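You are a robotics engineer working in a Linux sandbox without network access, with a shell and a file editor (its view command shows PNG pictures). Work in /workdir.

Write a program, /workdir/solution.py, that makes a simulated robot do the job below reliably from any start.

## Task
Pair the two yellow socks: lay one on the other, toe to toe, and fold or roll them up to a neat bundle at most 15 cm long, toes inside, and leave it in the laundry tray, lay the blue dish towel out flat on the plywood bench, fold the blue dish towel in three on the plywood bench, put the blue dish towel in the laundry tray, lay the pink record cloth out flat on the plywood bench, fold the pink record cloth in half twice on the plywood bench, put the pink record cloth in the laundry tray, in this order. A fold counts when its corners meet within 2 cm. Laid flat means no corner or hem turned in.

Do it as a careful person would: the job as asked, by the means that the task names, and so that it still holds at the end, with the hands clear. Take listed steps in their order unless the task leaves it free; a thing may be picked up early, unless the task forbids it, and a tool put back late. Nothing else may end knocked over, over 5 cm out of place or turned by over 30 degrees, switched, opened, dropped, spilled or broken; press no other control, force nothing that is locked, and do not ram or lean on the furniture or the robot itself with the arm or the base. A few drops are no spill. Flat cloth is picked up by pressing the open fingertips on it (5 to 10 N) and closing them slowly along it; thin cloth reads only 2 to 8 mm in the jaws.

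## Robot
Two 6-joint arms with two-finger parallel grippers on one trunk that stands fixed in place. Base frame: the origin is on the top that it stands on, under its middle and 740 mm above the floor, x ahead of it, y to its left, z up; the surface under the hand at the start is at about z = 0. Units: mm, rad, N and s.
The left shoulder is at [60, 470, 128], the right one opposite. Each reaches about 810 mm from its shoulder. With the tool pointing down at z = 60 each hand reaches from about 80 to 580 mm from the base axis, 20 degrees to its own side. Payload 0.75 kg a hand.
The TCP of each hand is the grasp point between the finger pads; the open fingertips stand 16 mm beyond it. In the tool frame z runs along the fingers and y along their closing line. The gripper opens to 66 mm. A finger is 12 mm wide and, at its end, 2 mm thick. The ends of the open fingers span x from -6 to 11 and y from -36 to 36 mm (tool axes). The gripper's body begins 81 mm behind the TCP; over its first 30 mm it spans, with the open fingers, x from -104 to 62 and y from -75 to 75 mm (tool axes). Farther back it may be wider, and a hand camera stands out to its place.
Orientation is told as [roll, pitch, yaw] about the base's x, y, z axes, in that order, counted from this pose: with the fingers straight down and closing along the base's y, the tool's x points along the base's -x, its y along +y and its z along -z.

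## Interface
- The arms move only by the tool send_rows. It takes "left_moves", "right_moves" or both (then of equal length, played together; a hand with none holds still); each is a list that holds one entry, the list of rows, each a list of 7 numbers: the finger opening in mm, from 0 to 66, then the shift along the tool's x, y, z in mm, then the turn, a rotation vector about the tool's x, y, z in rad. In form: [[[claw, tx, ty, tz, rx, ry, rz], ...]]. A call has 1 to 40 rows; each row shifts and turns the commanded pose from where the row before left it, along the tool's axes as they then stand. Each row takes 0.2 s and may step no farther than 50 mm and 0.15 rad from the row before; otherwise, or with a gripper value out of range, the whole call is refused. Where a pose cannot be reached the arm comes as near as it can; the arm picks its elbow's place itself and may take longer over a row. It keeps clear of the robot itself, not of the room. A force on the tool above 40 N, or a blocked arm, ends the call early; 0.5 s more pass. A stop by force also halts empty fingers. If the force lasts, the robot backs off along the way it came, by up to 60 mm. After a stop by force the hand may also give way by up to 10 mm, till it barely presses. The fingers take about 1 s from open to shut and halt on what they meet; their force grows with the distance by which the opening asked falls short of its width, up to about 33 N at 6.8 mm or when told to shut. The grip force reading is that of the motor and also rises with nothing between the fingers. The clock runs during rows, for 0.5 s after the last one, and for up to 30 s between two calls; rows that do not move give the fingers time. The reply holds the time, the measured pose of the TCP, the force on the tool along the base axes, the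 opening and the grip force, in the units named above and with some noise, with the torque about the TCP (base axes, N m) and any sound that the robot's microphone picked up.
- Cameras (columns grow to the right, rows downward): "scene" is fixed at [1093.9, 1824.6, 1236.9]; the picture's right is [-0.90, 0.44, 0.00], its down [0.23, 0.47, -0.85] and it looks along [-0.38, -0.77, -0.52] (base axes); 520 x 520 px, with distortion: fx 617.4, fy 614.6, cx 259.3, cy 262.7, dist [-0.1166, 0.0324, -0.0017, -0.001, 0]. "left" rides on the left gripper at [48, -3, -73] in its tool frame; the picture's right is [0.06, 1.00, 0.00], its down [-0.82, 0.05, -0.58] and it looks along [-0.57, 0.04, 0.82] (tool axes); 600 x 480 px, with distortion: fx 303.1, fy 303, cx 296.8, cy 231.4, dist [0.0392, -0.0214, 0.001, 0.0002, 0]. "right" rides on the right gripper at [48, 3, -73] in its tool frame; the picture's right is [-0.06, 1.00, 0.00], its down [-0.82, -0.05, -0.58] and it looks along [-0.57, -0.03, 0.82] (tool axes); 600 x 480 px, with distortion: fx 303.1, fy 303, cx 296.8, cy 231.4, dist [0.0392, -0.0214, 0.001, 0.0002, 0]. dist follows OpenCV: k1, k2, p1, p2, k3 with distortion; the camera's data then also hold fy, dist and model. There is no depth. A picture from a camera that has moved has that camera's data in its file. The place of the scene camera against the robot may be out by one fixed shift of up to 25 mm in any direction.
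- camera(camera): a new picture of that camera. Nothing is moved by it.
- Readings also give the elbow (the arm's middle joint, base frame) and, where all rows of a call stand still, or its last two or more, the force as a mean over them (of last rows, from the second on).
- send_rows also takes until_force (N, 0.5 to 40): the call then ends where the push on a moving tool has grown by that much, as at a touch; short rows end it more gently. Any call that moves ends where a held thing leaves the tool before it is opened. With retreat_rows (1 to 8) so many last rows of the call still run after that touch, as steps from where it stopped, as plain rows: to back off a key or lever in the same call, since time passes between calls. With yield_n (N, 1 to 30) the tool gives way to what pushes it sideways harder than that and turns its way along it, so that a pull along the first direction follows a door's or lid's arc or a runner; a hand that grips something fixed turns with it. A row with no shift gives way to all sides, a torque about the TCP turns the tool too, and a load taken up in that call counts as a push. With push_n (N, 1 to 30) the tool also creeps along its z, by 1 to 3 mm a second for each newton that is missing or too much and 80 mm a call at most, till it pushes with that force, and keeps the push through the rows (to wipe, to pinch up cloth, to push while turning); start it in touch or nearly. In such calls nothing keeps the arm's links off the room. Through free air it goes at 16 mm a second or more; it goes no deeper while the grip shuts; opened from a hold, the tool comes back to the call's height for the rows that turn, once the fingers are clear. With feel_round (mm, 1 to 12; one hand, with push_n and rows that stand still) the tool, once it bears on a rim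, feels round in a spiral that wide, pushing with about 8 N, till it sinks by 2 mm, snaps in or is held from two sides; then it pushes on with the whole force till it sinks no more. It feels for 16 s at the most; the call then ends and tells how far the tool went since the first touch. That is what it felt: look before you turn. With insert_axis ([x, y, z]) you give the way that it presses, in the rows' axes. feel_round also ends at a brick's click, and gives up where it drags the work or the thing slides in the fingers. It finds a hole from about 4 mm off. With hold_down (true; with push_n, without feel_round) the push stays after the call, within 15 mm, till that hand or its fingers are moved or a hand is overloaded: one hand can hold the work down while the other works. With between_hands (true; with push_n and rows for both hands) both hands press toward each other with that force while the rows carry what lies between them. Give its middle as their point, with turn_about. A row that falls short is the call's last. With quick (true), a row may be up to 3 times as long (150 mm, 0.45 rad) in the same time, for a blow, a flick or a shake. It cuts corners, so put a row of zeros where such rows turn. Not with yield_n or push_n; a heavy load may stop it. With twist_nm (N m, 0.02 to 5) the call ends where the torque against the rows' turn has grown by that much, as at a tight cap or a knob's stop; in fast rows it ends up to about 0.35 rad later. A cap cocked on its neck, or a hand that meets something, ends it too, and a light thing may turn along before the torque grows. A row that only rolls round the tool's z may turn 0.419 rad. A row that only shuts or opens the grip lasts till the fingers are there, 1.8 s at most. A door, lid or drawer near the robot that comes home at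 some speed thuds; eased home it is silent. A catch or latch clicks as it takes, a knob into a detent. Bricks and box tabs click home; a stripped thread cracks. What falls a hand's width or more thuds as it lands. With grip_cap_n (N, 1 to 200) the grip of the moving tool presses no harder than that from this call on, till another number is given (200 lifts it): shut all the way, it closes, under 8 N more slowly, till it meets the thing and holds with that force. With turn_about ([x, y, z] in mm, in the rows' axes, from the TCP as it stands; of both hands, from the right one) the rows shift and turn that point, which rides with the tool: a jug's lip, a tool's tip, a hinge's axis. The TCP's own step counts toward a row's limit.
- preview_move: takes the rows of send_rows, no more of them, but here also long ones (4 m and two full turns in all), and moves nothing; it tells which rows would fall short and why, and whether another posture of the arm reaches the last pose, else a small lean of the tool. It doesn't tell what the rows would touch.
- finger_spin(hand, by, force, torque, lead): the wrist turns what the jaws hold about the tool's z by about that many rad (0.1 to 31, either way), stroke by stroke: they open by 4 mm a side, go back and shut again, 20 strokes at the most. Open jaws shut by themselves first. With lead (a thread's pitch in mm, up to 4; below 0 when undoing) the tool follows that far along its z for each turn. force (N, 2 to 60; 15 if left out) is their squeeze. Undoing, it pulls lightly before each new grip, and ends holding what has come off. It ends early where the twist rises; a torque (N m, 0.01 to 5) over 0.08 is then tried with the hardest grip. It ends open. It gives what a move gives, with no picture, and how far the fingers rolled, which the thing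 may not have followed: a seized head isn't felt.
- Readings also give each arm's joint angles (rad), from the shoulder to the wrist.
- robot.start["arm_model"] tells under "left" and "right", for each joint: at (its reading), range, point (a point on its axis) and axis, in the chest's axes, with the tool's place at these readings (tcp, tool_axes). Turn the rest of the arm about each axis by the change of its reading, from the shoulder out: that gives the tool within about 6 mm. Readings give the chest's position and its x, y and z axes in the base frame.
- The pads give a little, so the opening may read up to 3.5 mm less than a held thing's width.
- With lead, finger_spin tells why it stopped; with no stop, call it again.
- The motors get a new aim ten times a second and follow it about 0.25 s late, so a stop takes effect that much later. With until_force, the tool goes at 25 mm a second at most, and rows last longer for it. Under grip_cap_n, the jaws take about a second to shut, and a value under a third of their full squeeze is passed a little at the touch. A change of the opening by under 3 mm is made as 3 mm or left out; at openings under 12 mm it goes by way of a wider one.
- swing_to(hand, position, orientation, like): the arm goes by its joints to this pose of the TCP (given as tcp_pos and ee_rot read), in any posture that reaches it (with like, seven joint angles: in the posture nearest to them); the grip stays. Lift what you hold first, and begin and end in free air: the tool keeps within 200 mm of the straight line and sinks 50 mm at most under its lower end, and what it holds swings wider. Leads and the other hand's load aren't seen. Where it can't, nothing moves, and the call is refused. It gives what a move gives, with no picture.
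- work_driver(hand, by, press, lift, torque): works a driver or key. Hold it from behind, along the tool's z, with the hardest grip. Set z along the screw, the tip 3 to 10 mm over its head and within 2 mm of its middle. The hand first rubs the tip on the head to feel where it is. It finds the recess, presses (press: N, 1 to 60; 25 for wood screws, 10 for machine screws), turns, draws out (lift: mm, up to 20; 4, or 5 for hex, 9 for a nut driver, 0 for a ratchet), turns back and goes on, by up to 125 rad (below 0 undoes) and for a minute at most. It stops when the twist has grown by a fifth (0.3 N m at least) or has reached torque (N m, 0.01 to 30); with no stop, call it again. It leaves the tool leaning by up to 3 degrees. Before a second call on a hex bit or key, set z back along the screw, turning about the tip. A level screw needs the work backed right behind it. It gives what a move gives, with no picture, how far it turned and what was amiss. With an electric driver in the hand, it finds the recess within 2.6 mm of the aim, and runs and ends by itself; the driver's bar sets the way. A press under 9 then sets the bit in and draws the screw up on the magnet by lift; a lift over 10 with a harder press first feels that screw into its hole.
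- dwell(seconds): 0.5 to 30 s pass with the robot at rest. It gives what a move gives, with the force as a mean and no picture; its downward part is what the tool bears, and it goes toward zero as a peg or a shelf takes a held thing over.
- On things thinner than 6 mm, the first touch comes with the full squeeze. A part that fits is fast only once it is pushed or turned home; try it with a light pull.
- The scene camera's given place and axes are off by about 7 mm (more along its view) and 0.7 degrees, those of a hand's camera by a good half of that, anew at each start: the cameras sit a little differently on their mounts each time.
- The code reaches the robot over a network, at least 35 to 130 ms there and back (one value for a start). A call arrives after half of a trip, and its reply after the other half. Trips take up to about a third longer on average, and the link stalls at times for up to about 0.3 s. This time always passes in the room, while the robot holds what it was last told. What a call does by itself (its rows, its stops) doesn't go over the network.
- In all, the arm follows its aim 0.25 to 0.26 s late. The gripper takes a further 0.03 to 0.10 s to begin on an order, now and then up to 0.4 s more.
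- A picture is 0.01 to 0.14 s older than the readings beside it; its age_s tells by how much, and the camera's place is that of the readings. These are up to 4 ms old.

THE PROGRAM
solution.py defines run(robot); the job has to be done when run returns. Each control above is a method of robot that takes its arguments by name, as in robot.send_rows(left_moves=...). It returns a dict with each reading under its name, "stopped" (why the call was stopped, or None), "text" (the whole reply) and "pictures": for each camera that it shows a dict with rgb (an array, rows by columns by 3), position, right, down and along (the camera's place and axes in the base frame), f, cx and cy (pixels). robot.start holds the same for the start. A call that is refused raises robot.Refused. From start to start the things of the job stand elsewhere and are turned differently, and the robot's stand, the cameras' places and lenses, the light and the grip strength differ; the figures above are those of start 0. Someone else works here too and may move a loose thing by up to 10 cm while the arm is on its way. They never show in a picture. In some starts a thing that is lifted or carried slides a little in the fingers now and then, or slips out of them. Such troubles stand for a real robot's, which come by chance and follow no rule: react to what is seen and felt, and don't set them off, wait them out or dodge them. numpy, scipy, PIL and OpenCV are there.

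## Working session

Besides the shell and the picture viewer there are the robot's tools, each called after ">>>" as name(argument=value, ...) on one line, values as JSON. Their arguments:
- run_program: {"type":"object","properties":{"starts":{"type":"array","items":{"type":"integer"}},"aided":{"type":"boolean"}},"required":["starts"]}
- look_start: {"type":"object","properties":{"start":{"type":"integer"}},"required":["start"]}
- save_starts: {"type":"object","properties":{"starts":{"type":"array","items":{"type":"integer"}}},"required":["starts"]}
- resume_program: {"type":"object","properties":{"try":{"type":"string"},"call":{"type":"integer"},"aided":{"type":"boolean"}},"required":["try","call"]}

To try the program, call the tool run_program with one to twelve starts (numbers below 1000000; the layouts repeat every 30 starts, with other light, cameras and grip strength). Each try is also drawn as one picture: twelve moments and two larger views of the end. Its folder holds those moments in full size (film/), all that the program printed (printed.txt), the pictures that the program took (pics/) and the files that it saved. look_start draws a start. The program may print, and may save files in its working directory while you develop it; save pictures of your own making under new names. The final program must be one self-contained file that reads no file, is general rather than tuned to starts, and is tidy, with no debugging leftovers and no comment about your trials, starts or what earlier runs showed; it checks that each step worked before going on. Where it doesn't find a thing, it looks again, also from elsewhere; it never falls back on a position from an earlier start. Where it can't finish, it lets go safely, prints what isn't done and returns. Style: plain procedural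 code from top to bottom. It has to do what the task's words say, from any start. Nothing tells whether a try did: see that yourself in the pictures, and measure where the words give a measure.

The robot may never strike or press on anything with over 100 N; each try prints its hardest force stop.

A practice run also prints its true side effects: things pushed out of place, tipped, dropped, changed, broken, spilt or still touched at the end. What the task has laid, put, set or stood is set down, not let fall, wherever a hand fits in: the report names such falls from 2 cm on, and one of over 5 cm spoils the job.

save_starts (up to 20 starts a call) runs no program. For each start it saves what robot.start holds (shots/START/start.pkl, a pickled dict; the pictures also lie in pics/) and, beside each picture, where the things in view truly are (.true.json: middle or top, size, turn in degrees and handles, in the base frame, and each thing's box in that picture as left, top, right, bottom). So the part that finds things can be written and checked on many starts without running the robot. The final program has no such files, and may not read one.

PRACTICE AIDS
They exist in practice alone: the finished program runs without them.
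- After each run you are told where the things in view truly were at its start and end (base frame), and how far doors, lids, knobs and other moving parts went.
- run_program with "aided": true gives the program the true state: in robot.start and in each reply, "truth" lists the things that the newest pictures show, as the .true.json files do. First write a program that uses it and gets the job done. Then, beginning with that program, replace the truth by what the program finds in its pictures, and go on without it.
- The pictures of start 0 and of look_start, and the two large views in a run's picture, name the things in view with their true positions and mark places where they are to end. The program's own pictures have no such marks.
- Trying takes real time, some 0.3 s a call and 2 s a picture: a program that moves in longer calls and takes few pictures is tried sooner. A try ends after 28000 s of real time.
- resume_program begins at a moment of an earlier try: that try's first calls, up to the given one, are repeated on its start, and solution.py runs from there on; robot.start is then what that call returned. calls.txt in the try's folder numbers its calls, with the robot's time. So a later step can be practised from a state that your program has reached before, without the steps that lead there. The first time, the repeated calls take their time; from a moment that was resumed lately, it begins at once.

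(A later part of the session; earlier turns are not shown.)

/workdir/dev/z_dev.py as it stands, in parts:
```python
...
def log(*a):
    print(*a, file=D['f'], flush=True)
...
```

View /workdir/pics/v.png

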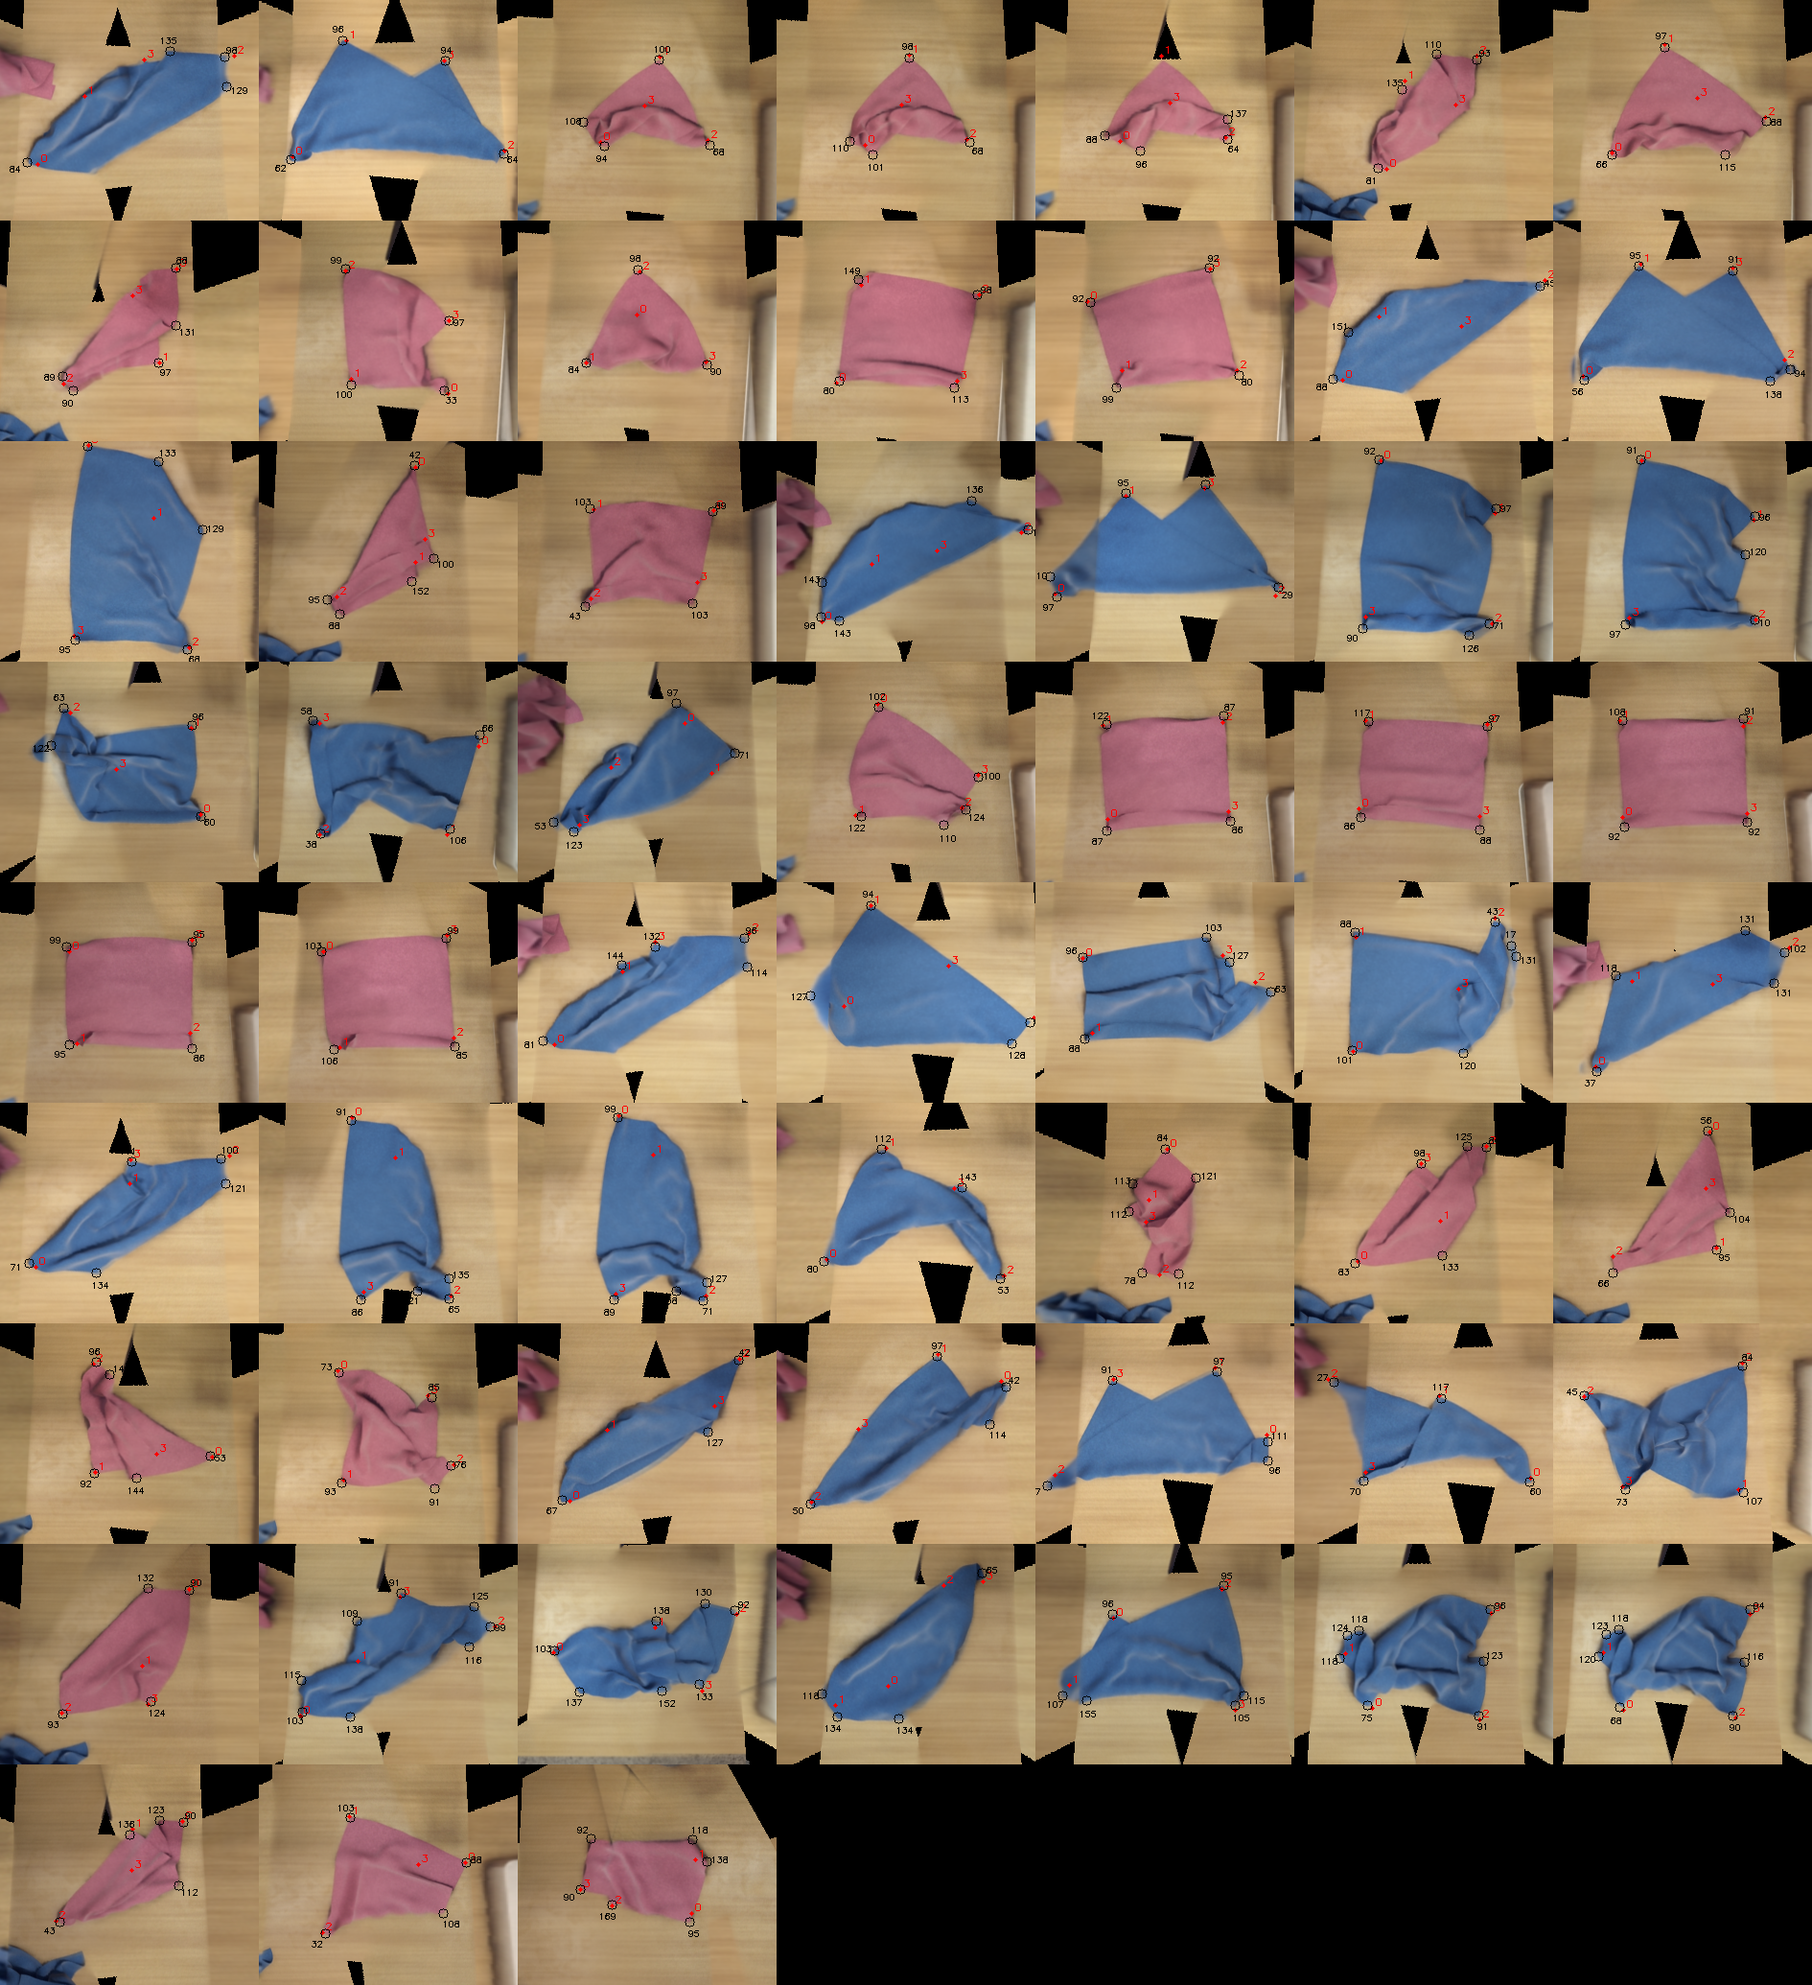

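```bash
cd /workdir; for s in 5 11 13 20; do python3 - <<P
import re
v=re.findall(r'RES (?:socks|paired|foot|bundle|unstroked).* view (\d+)',open('runs/017_start$s/log.txt').read()); print('017_start$s:'+','.join(v[:9]))
P
done > /tmp/sel; cat /tmp/sel; python3 dev/mos.py sock 1.05 box=70,-300,620,300 $(cat /tmp/sel); grep -h "RES trail" runs/017_start{5,11,20}/log.txt | cut -c1-120
```

```text
017_start5:10,15,20,24,27,30,32
017_start11:11,16,21,26
017_start13:9,16,22,28,34,39
017_start20:13,18,22,26,31,36,41,46,50
RES trail left (array([144.42, 184.94]), array([-0.98, -0.21])) [ 175. -145.]
RES trail left (array([182.77, 253.97]), array([-0.95, -0.3 ])) [ 175. -145.]
RES trail left (array([ 165.09, -118.58]), array([0.12, 0.99])) [ 175. -145.]
RES trail left (array([ 166.1 , -140.44]), array([0.1, 1. ])) [ 175. -145.]
RES trail left (array([186.52, 212.51]), array([-0.66, -0.75])) [175. 215.]
RES trail left (array([152.21,   2.73]), array([0.31, 0.95])) [175. 215.]
RES trail left (array([195.16, -53.07]), array([0.18, 0.98])) [175. 215.]
RES trail left (array([182.65, 199.65]), array([-0.03, -1.  ])) [175. 215.]
RES trail left (array([175.23, 202.78]), array([ 0.06, -1.  ])) [175. 215.]
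RES trail left (array([175.65, 200.74]), array([ 0.04, -1.  ])) [175. 215.]
```

View /workdir/pics/v.png

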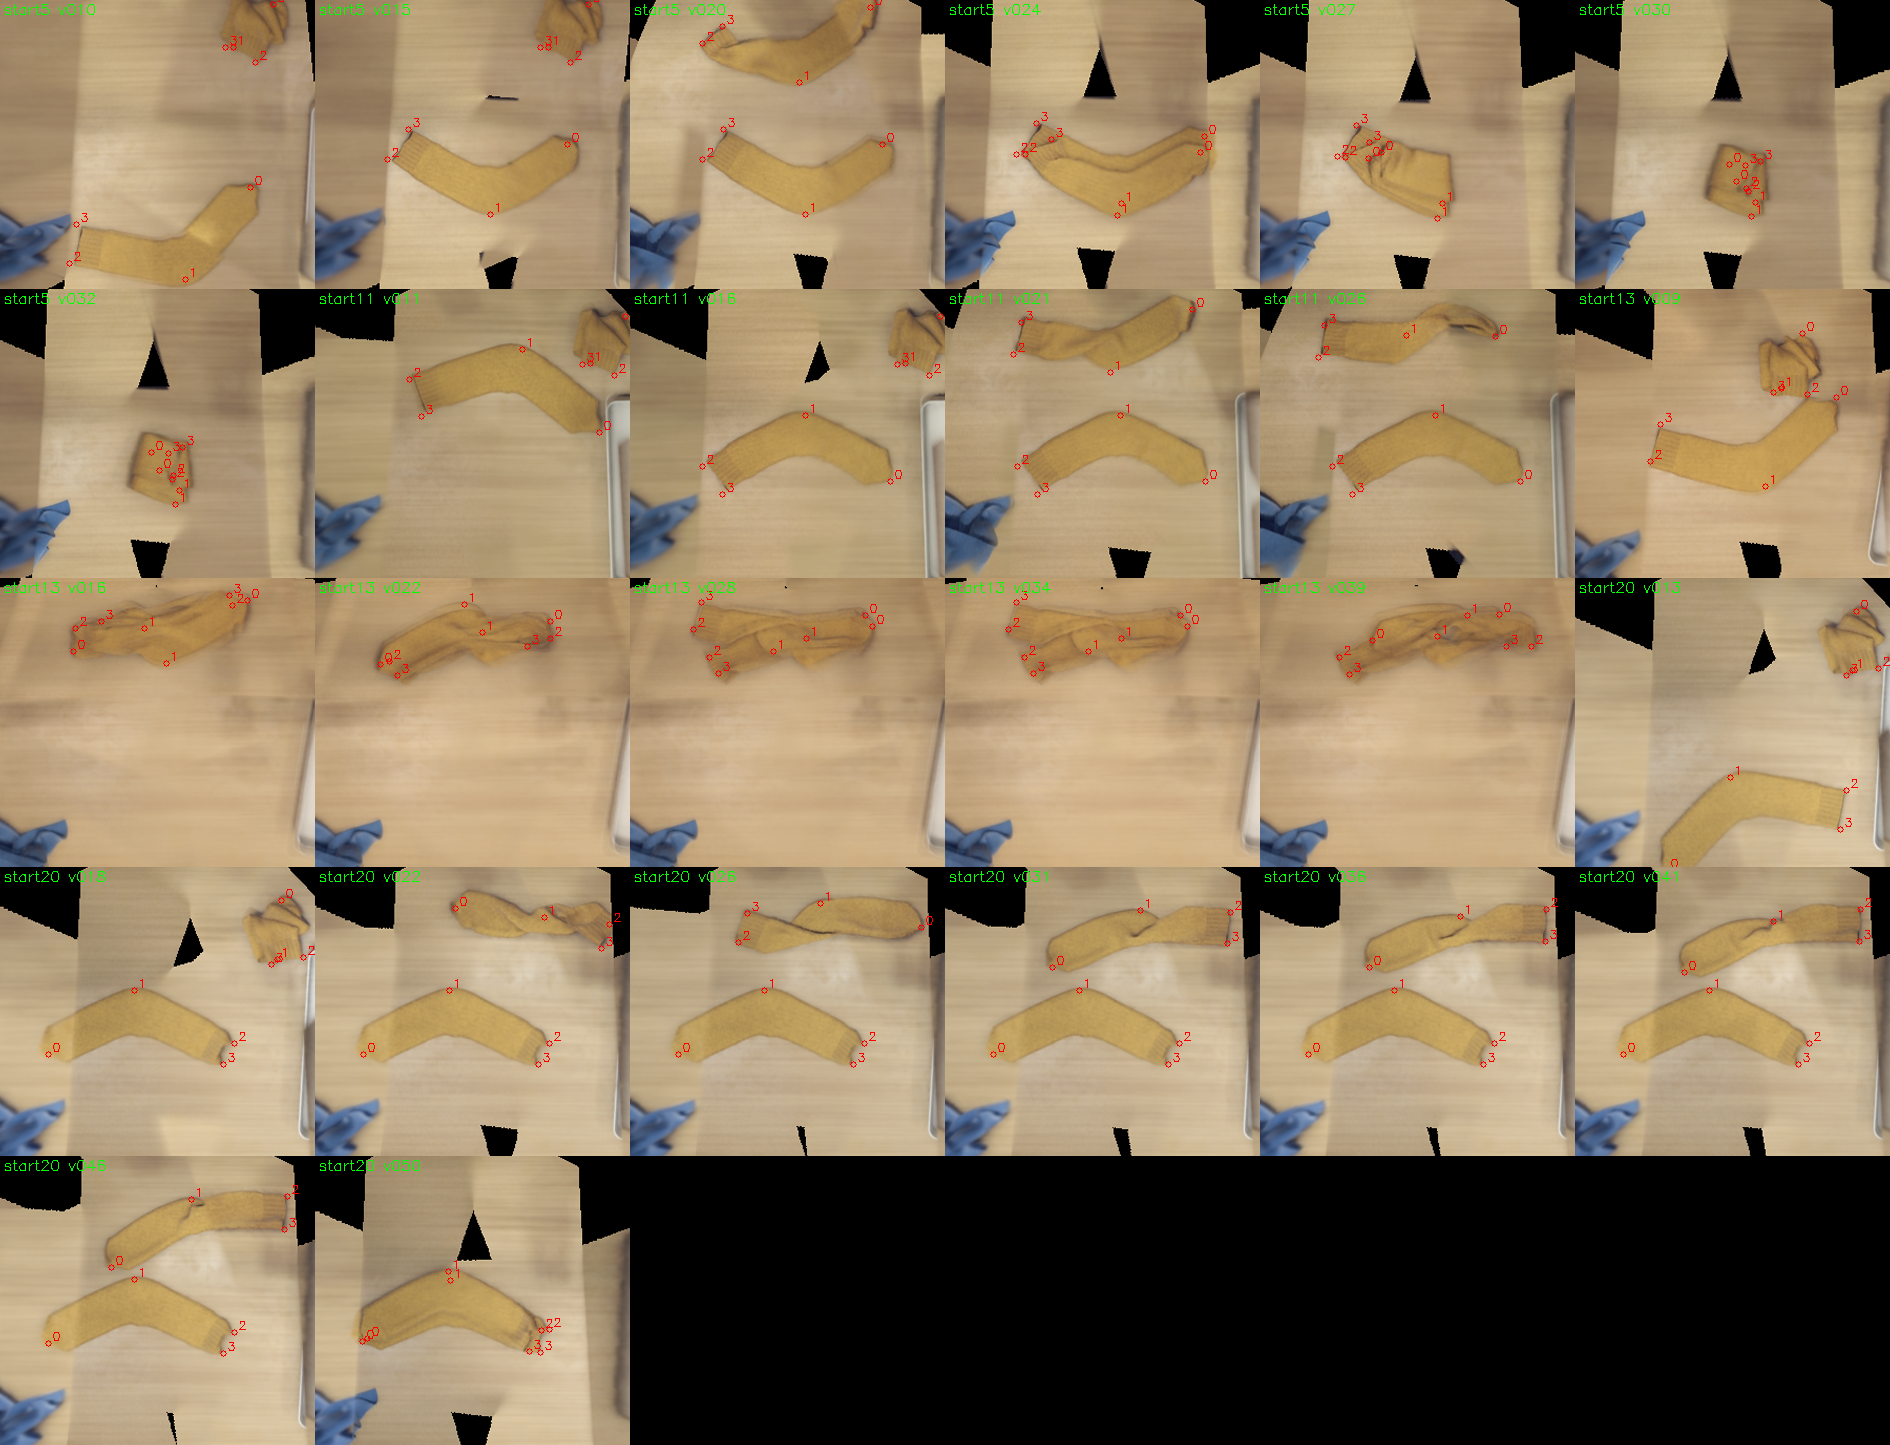

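```bash
cd /workdir; ls dev; wc -l dev/*.py; cat dev/build.py; cat dev/a_arm.py
```

```text
a_arm.py
b_cam.py
ba.py
ba1.pkl
ba10.pkl
ba3.pkl
ba5.pkl
ba7.pkl
ba9.pkl
base0.py
base1.py
build.py
c_hand.py
cal2.py
d_see.py
dry.py
e_cloth.py
f_sock.py
g_run.py
mont.py
mos.py
off.py
old1
old_c_hand.py
old_x4_solution.py
ov.py
ov2.py
pk.py
r.sh
r1.py
r2.py
r3.py
ref.json
ref1.pkl
ref10.pkl
ref3.pkl
ref5.pkl
ref7.pkl
ref9.pkl
res.sh
t1.py
t10.py
t2.py
t3.py
t4.py
t5.py
t6.py
t7.py
t8.py
t9.py
tips.py
views.py
x1.py
x2.py
x3.py
x4.py
x5.py
x6.py
x7.py
x8.py
x9.py
x_common.py
z_dev.py
   248 dev/a_arm.py
   139 dev/b_cam.py
    94 dev/ba.py
    37 dev/base0.py
    98 dev/base1.py
    16 dev/build.py
   422 dev/c_hand.py
    68 dev/cal2.py
   204 dev/d_see.py
    50 dev/dry.py
   225 dev/e_cloth.py
   214 dev/f_sock.py
    23 dev/g_run.py
    11 dev/mont.py
    25 dev/mos.py
    27 dev/off.py
   157 dev/old_c_hand.py
   839 dev/old_x4_solution.py
    26 dev/ov.py
     9 dev/ov2.py
     6 dev/pk.py
    28 dev/r1.py
    24 dev/r2.py
    20 dev/r3.py
    23 dev/t1.py
    10 dev/t10.py
    18 dev/t2.py
    13 dev/t3.py
    18 dev/t4.py
    33 dev/t5.py
    12 dev/t6.py
    15 dev/t7.py
    16 dev/t8.py
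    18 dev/t9.py
    23 dev/tips.py
    22 dev/views.py
    29 dev/x1.py
    39 dev/x2.py
   104 dev/x3.py
   151 dev/x4.py
    19 dev/x5.py
     9 dev/x6.py
     8 dev/x7.py
     8 dev/x8.py
    26 dev/x9.py
    40 dev/x_common.py
    32 dev/z_dev.py
  3696 total
import sys,pickle,numpy as np,glob,os,json,base64,re,cv2
parts=[a for a in sys.argv[1:] if '=' not in a]
if len(parts)==1: parts='a_arm b_cam d_see c_hand e_cloth f_sock z_dev x_common'.split()+parts
opt=dict(a.split('=',1) for a in sys.argv[1:] if '=' in a)
src=''.join(open(f'/workdir/dev/{p}.py').read() for p in parts)
src+='\nREF='+open('/workdir/dev/ref.json').read()+'\n'
if 'state' in opt:
    st={}
    for key in opt['state'].split(','):
        run,v=key.split(':'); f=sorted(glob.glob(f'/workdir/runs/{run}/v*.pkl'))[int(v)-1 if int(v)>0 else int(v)]
        d=pickle.load(open(f,'rb')); n=d['n']+d.get('n0',0)
        t=[float(l.split()[1]) for l in open(f'/workdir/runs/{run}/calls.txt') if l.split()[0]==str(n)]
        st[key]=(base64.b64encode(pickle.dumps((d['S'],d['truth'],n,[]))),np.r_[d['S']['sent']['left'][0],d['S']['sent']['right'][0]].round().tolist(),t[0]); print(key,'resume at call',n,t)
    src+='STATE='+repr(st)+'\n'
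if 'tune' in opt: src+='TUNE.update('+opt['tune']+')\n'
open('/workdir/solution.py','w').write(src)
import numpy as np
import cv2
from scipy import ndimage
from scipy.spatial.transform import Rotation

# ---------------------------------------------------------------- the arms

HANDS = ('left', 'right')
SIDE = {'left': 1.0, 'right': -1.0}
UPPER_ARM, ELBOW_BEND, FOREARM, HAND = 305.94, 0.1974, 300.0, 199.7
DOWN = np.diag([-1.0, 1.0, -1.0])
TIP = np.array([3.0, 0.0, 16.0])
OPEN = 66.0

S = {}


class GiveUp(Exception):
    """A step cannot be finished."""


def vec(*values):
    return np.array(values, float)


def norm(v):
    return float(np.linalg.norm(v))


def unit(v):
    return np.asarray(v, float) / (norm(v) + 1e-9)


def heading(angle):
    return vec(np.cos(angle), np.sin(angle))


def angle_of(v):
    return float(np.arctan2(v[1], v[0]))


def across(v):
    return vec(-v[1], v[0])


def cross(a, b):
    return a[..., 0] * b[..., 1] - a[..., 1] * b[..., 0]


def wrap(angle):
    return (angle + np.pi) % (2 * np.pi) - np.pi


def turned(v, angle):
    return rot_z(angle)[:2, :2] @ v


def rot_z(a):
    c, s = np.cos(a), np.sin(a)
    return np.array([[c, -s, 0], [s, c, 0], [0, 0, 1.0]])


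def rot_y(a):
    c, s = np.cos(a), np.sin(a)
    return np.array([[c, 0, s], [0, 1.0, 0], [-s, 0, c]])


def rot_vec(v):
    return cv2.Rodrigues(np.asarray(v, float))[0]


def forward(hand, q):
    """Place and axes of the TCP for six joint angles."""
    turn = rot_z(q[0])
    fore = turn @ rot_y(q[1] + q[2])
    axes = fore @ rot_z(q[3]) @ rot_y(q[4]) @ rot_z(q[5])
    upper = (turn @ rot_y(q[1] + ELBOW_BEND))[:, 2]
    return S['shoulder'][hand] + UPPER_ARM * upper + FOREARM * fore[:, 2] + HAND * axes[:, 2], axes


def inverse(hand, tcp, axes):
    """Joint angles for a TCP pose, or None where the wrist is out of reach."""
    w = tcp - HAND * axes[:, 2] - S['shoulder'][hand]
    d = norm(w)
    if not 100 < d < UPPER_ARM + FOREARM - 2:
        return None
    turn, slope = np.arctan2(w[1], w[0]), np.arctan2(np.hypot(w[0], w[1]), w[2])
    lift = slope - np.arccos((UPPER_ARM ** 2 + d * d - FOREARM ** 2) / (2 * UPPER_ARM * d)) - ELBOW_BEND
    fore = slope + np.arccos((FOREARM ** 2 + d * d - UPPER_ARM ** 2) / (2 * FOREARM * d))
    m = (rot_z(turn) @ rot_y(fore)).T @ axes
    return vec(turn, lift, fore - lift, np.arctan2(m[1, 2], m[0, 2]),
               np.arccos(np.clip(m[2, 2], -1, 1)), np.arctan2(m[2, 1], -m[2, 0]))


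def joint_readings(hand):
    q = np.array(S['last'][hand + '_joint angles'], float)[[0, 1, 3, 4, 5, 6]]
    q[[0, 3, 5]] *= -SIDE[hand]
    return q


def read_pose(hand):
    last = S['last']
    return vec(*last[hand + '_tcp_pos']), Rotation.from_euler('xyz', last[hand + '_ee_rot']).as_matrix() @ DOWN


# A pose is [x, y, z, yaw, lean x, lean y]: where the fingertips are, which way the hand's camera
# faces, and how far (rad) the fingers tilt from straight down toward +x and +y.

def pose(xy, z, yaw, lean=(0, 0)):
    return vec(xy[0], xy[1], z, yaw, lean[0], lean[1])


def raised(p, z):
    return pose(p, z, p[3], p[4:])


def shifted(p, by):
    return pose(p[:2] + by, p[2], p[3], p[4:])


def frame_of(p):
    axes = rot_vec([p[5], -p[4], 0]) @ rot_z(p[3]) @ DOWN
    return p[:3] - axes @ TIP, axes


def backed(p, by):
    """A pose drawn back along the fingers."""
    return p - np.r_[by * frame_of(p)[1][:, 2], 0, 0, 0]


def pose_of(hand, tcp, axes):
    z = axes[:, 2]
    lean = unit(z[:2]) * np.arccos(np.clip(-z[2], -1, 1))
    level = rot_vec([lean[1], -lean[0], 0]).T @ axes
    tip = tcp + axes @ TIP
    out = bearing(hand, tip)
    return pose(tip, tip[2], out + wrap(angle_of(-level[:, 0]) - out), lean)


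def bearing(hand, xy):
    """The direction from a hand's shoulder to a place."""
    return angle_of(np.asarray(xy[:2]) - S['shoulder'][hand][:2])


def distance(hand, xy):
    return norm(np.asarray(xy[:2]) - S['shoulder'][hand][:2])


def motor_angles(hand, p):
    """What the motors must read for the fingertips to be truly at a pose; None if they cannot."""
    q = inverse(hand, *frame_of(p))
    if q is None:
        return None
    q = q - S['error'][hand][:6]
    fits = -1.7 < q[1] < 1.2 and 0.45 < q[2] < 3.0 and abs(q[3]) < 1.6 and 0.15 < q[4] < 2.16 and abs(q[5]) < 3.02
    return q if fits else None


def within_reach(hand, p, way=None, most=1.5):
    """The pose with as little further lean (along `way`, else outward) as brings it in reach, or None."""
    way = heading(bearing(hand, p)) if way is None else way
    for extra in np.arange(0, most, 0.03):
        trial = p + np.r_[0, 0, 0, 0, way * extra]
        if motor_angles(hand, trial) is not None:
            return trial
    return None


def where(hand):
    """The true pose of the fingertips, from the motors and the calibration."""
    return pose_of(hand, *forward(hand, joint_readings(hand) + S['error'][hand][:6]))


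def motor_frame(hand, p):
    """What the TCP must read for the fingertips to be at a pose, leaning more if need be; None if out of reach."""
    near = within_reach(hand, p)
    return None if near is None else forward(hand, motor_angles(hand, near))


def step_between(a, b):
    return np.r_[a[1].T @ (b[0] - a[0]), cv2.Rodrigues(a[1].T @ b[1])[0].ravel()]


def split(a, b, parts):
    """The step from one frame to another, as so many rows."""
    turn = step_between(a, b)[3:] / parts
    frames = [(a[0] + (b[0] - a[0]) * k / parts, a[1] @ rot_vec(turn * k)) for k in range(parts + 1)]
    return [step_between(u, v) for u, v in zip(frames, frames[1:])]


def move(*legs, **options):
    """Plays legs one after the other; returns False if they are out of reach or the robot stopped on the way.

    A leg is a dict: under a hand's name its next pose, 'grip' the openings by hand,
    'speed' in mm/s and 'rows' the least number of rows.
    """
    hands = [h for h in HANDS if any(h in leg or h in leg.get('grip', {}) for leg in legs)]
    if any(leg.get('speed', 0) > 245 for leg in legs):
        options['quick'] = True
    longest, widest = (148, 0.44) if 'quick' in options else (49, 0.147)
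    rows = {h: [] for h in hands}
    aim, sent, grip = dict(S['aim']), dict(S['sent']), dict(S['grip'])
    for leg in legs:
        goal = {h: leg.get(h, aim[h]) for h in hands}
        opening = {h: leg.get('grip', {}).get(h, grip[h]) for h in hands}
        way = max(norm(goal[h][:3] - aim[h][:3]) for h in hands)
        turn = max(norm(goal[h][3:] - aim[h][3:]) for h in hands)
        count = int(max(leg.get('rows', 1), np.ceil(way / (0.2 * leg.get('speed', 230))), np.ceil(1.1 * turn / widest)))
        for share in np.arange(1, count + 1) / count:
            frame = {h: motor_frame(h, aim[h] + share * (goal[h] - aim[h])) if h in leg else sent[h] for h in hands}
            if None in frame.values():
                log('RES unreachable', aim, goal)  #DEV
                return False
            steps = [step_between(sent[h], frame[h]) for h in hands]
            parts = 1 + int(max(max(norm(s[:3]) / longest, norm(s[3:]) / widest) for s in steps))
            for h in hands:
                width = grip[h] + share * (opening[h] - grip[h])
                rows[h] += [np.round(np.r_[width, s], 6).tolist() for s in split(sent[h], frame[h], parts)]
                sent[h] = frame[h]
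        aim.update(goal)
        grip.update(opening)
    for first in range(0, len(rows[hands[0]]), 40):
        S['last'] = S['robot'].send_rows(**{h + '_moves': [rows[h][first:first + 40]] for h in hands}, **options)
        trace_move(hands, sent, len(rows[hands[0]]))  #DEV
        if S['last']['stopped'] or 'out of reach' in S['last']['text']:
            for h in hands:
                take_stock(h, 0 in (S['grip'][h], grip[h]))
            return False
    S['aim'], S['sent'], S['grip'] = aim, sent, grip
    return True


def take_stock(hand, told_to_shut=False):
    """Starts the bookkeeping of commands anew from the readings."""
    S['aim'][hand], S['sent'][hand] = where(hand), read_pose(hand)
    opening = S['last'][hand + '_opening']
    S['grip'][hand] = 0.0 if told_to_shut and opening < 24 else float(np.clip(opening, 0.1, OPEN))


def begin(robot):
    S.clear()
    S.update(robot=robot, last=robot.start, aim={}, sent={}, grip={}, doubted=False,
             floor={h: 2.0 for h in HANDS}, error={h: np.zeros(12) for h in HANDS})
    chest = vec(*robot.start['chest position'])
    S['shoulder'] = {h: chest + robot.start['arm_model'][h]['point'][1] for h in HANDS}
    for hand in HANDS:
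        take_stock(hand)
```

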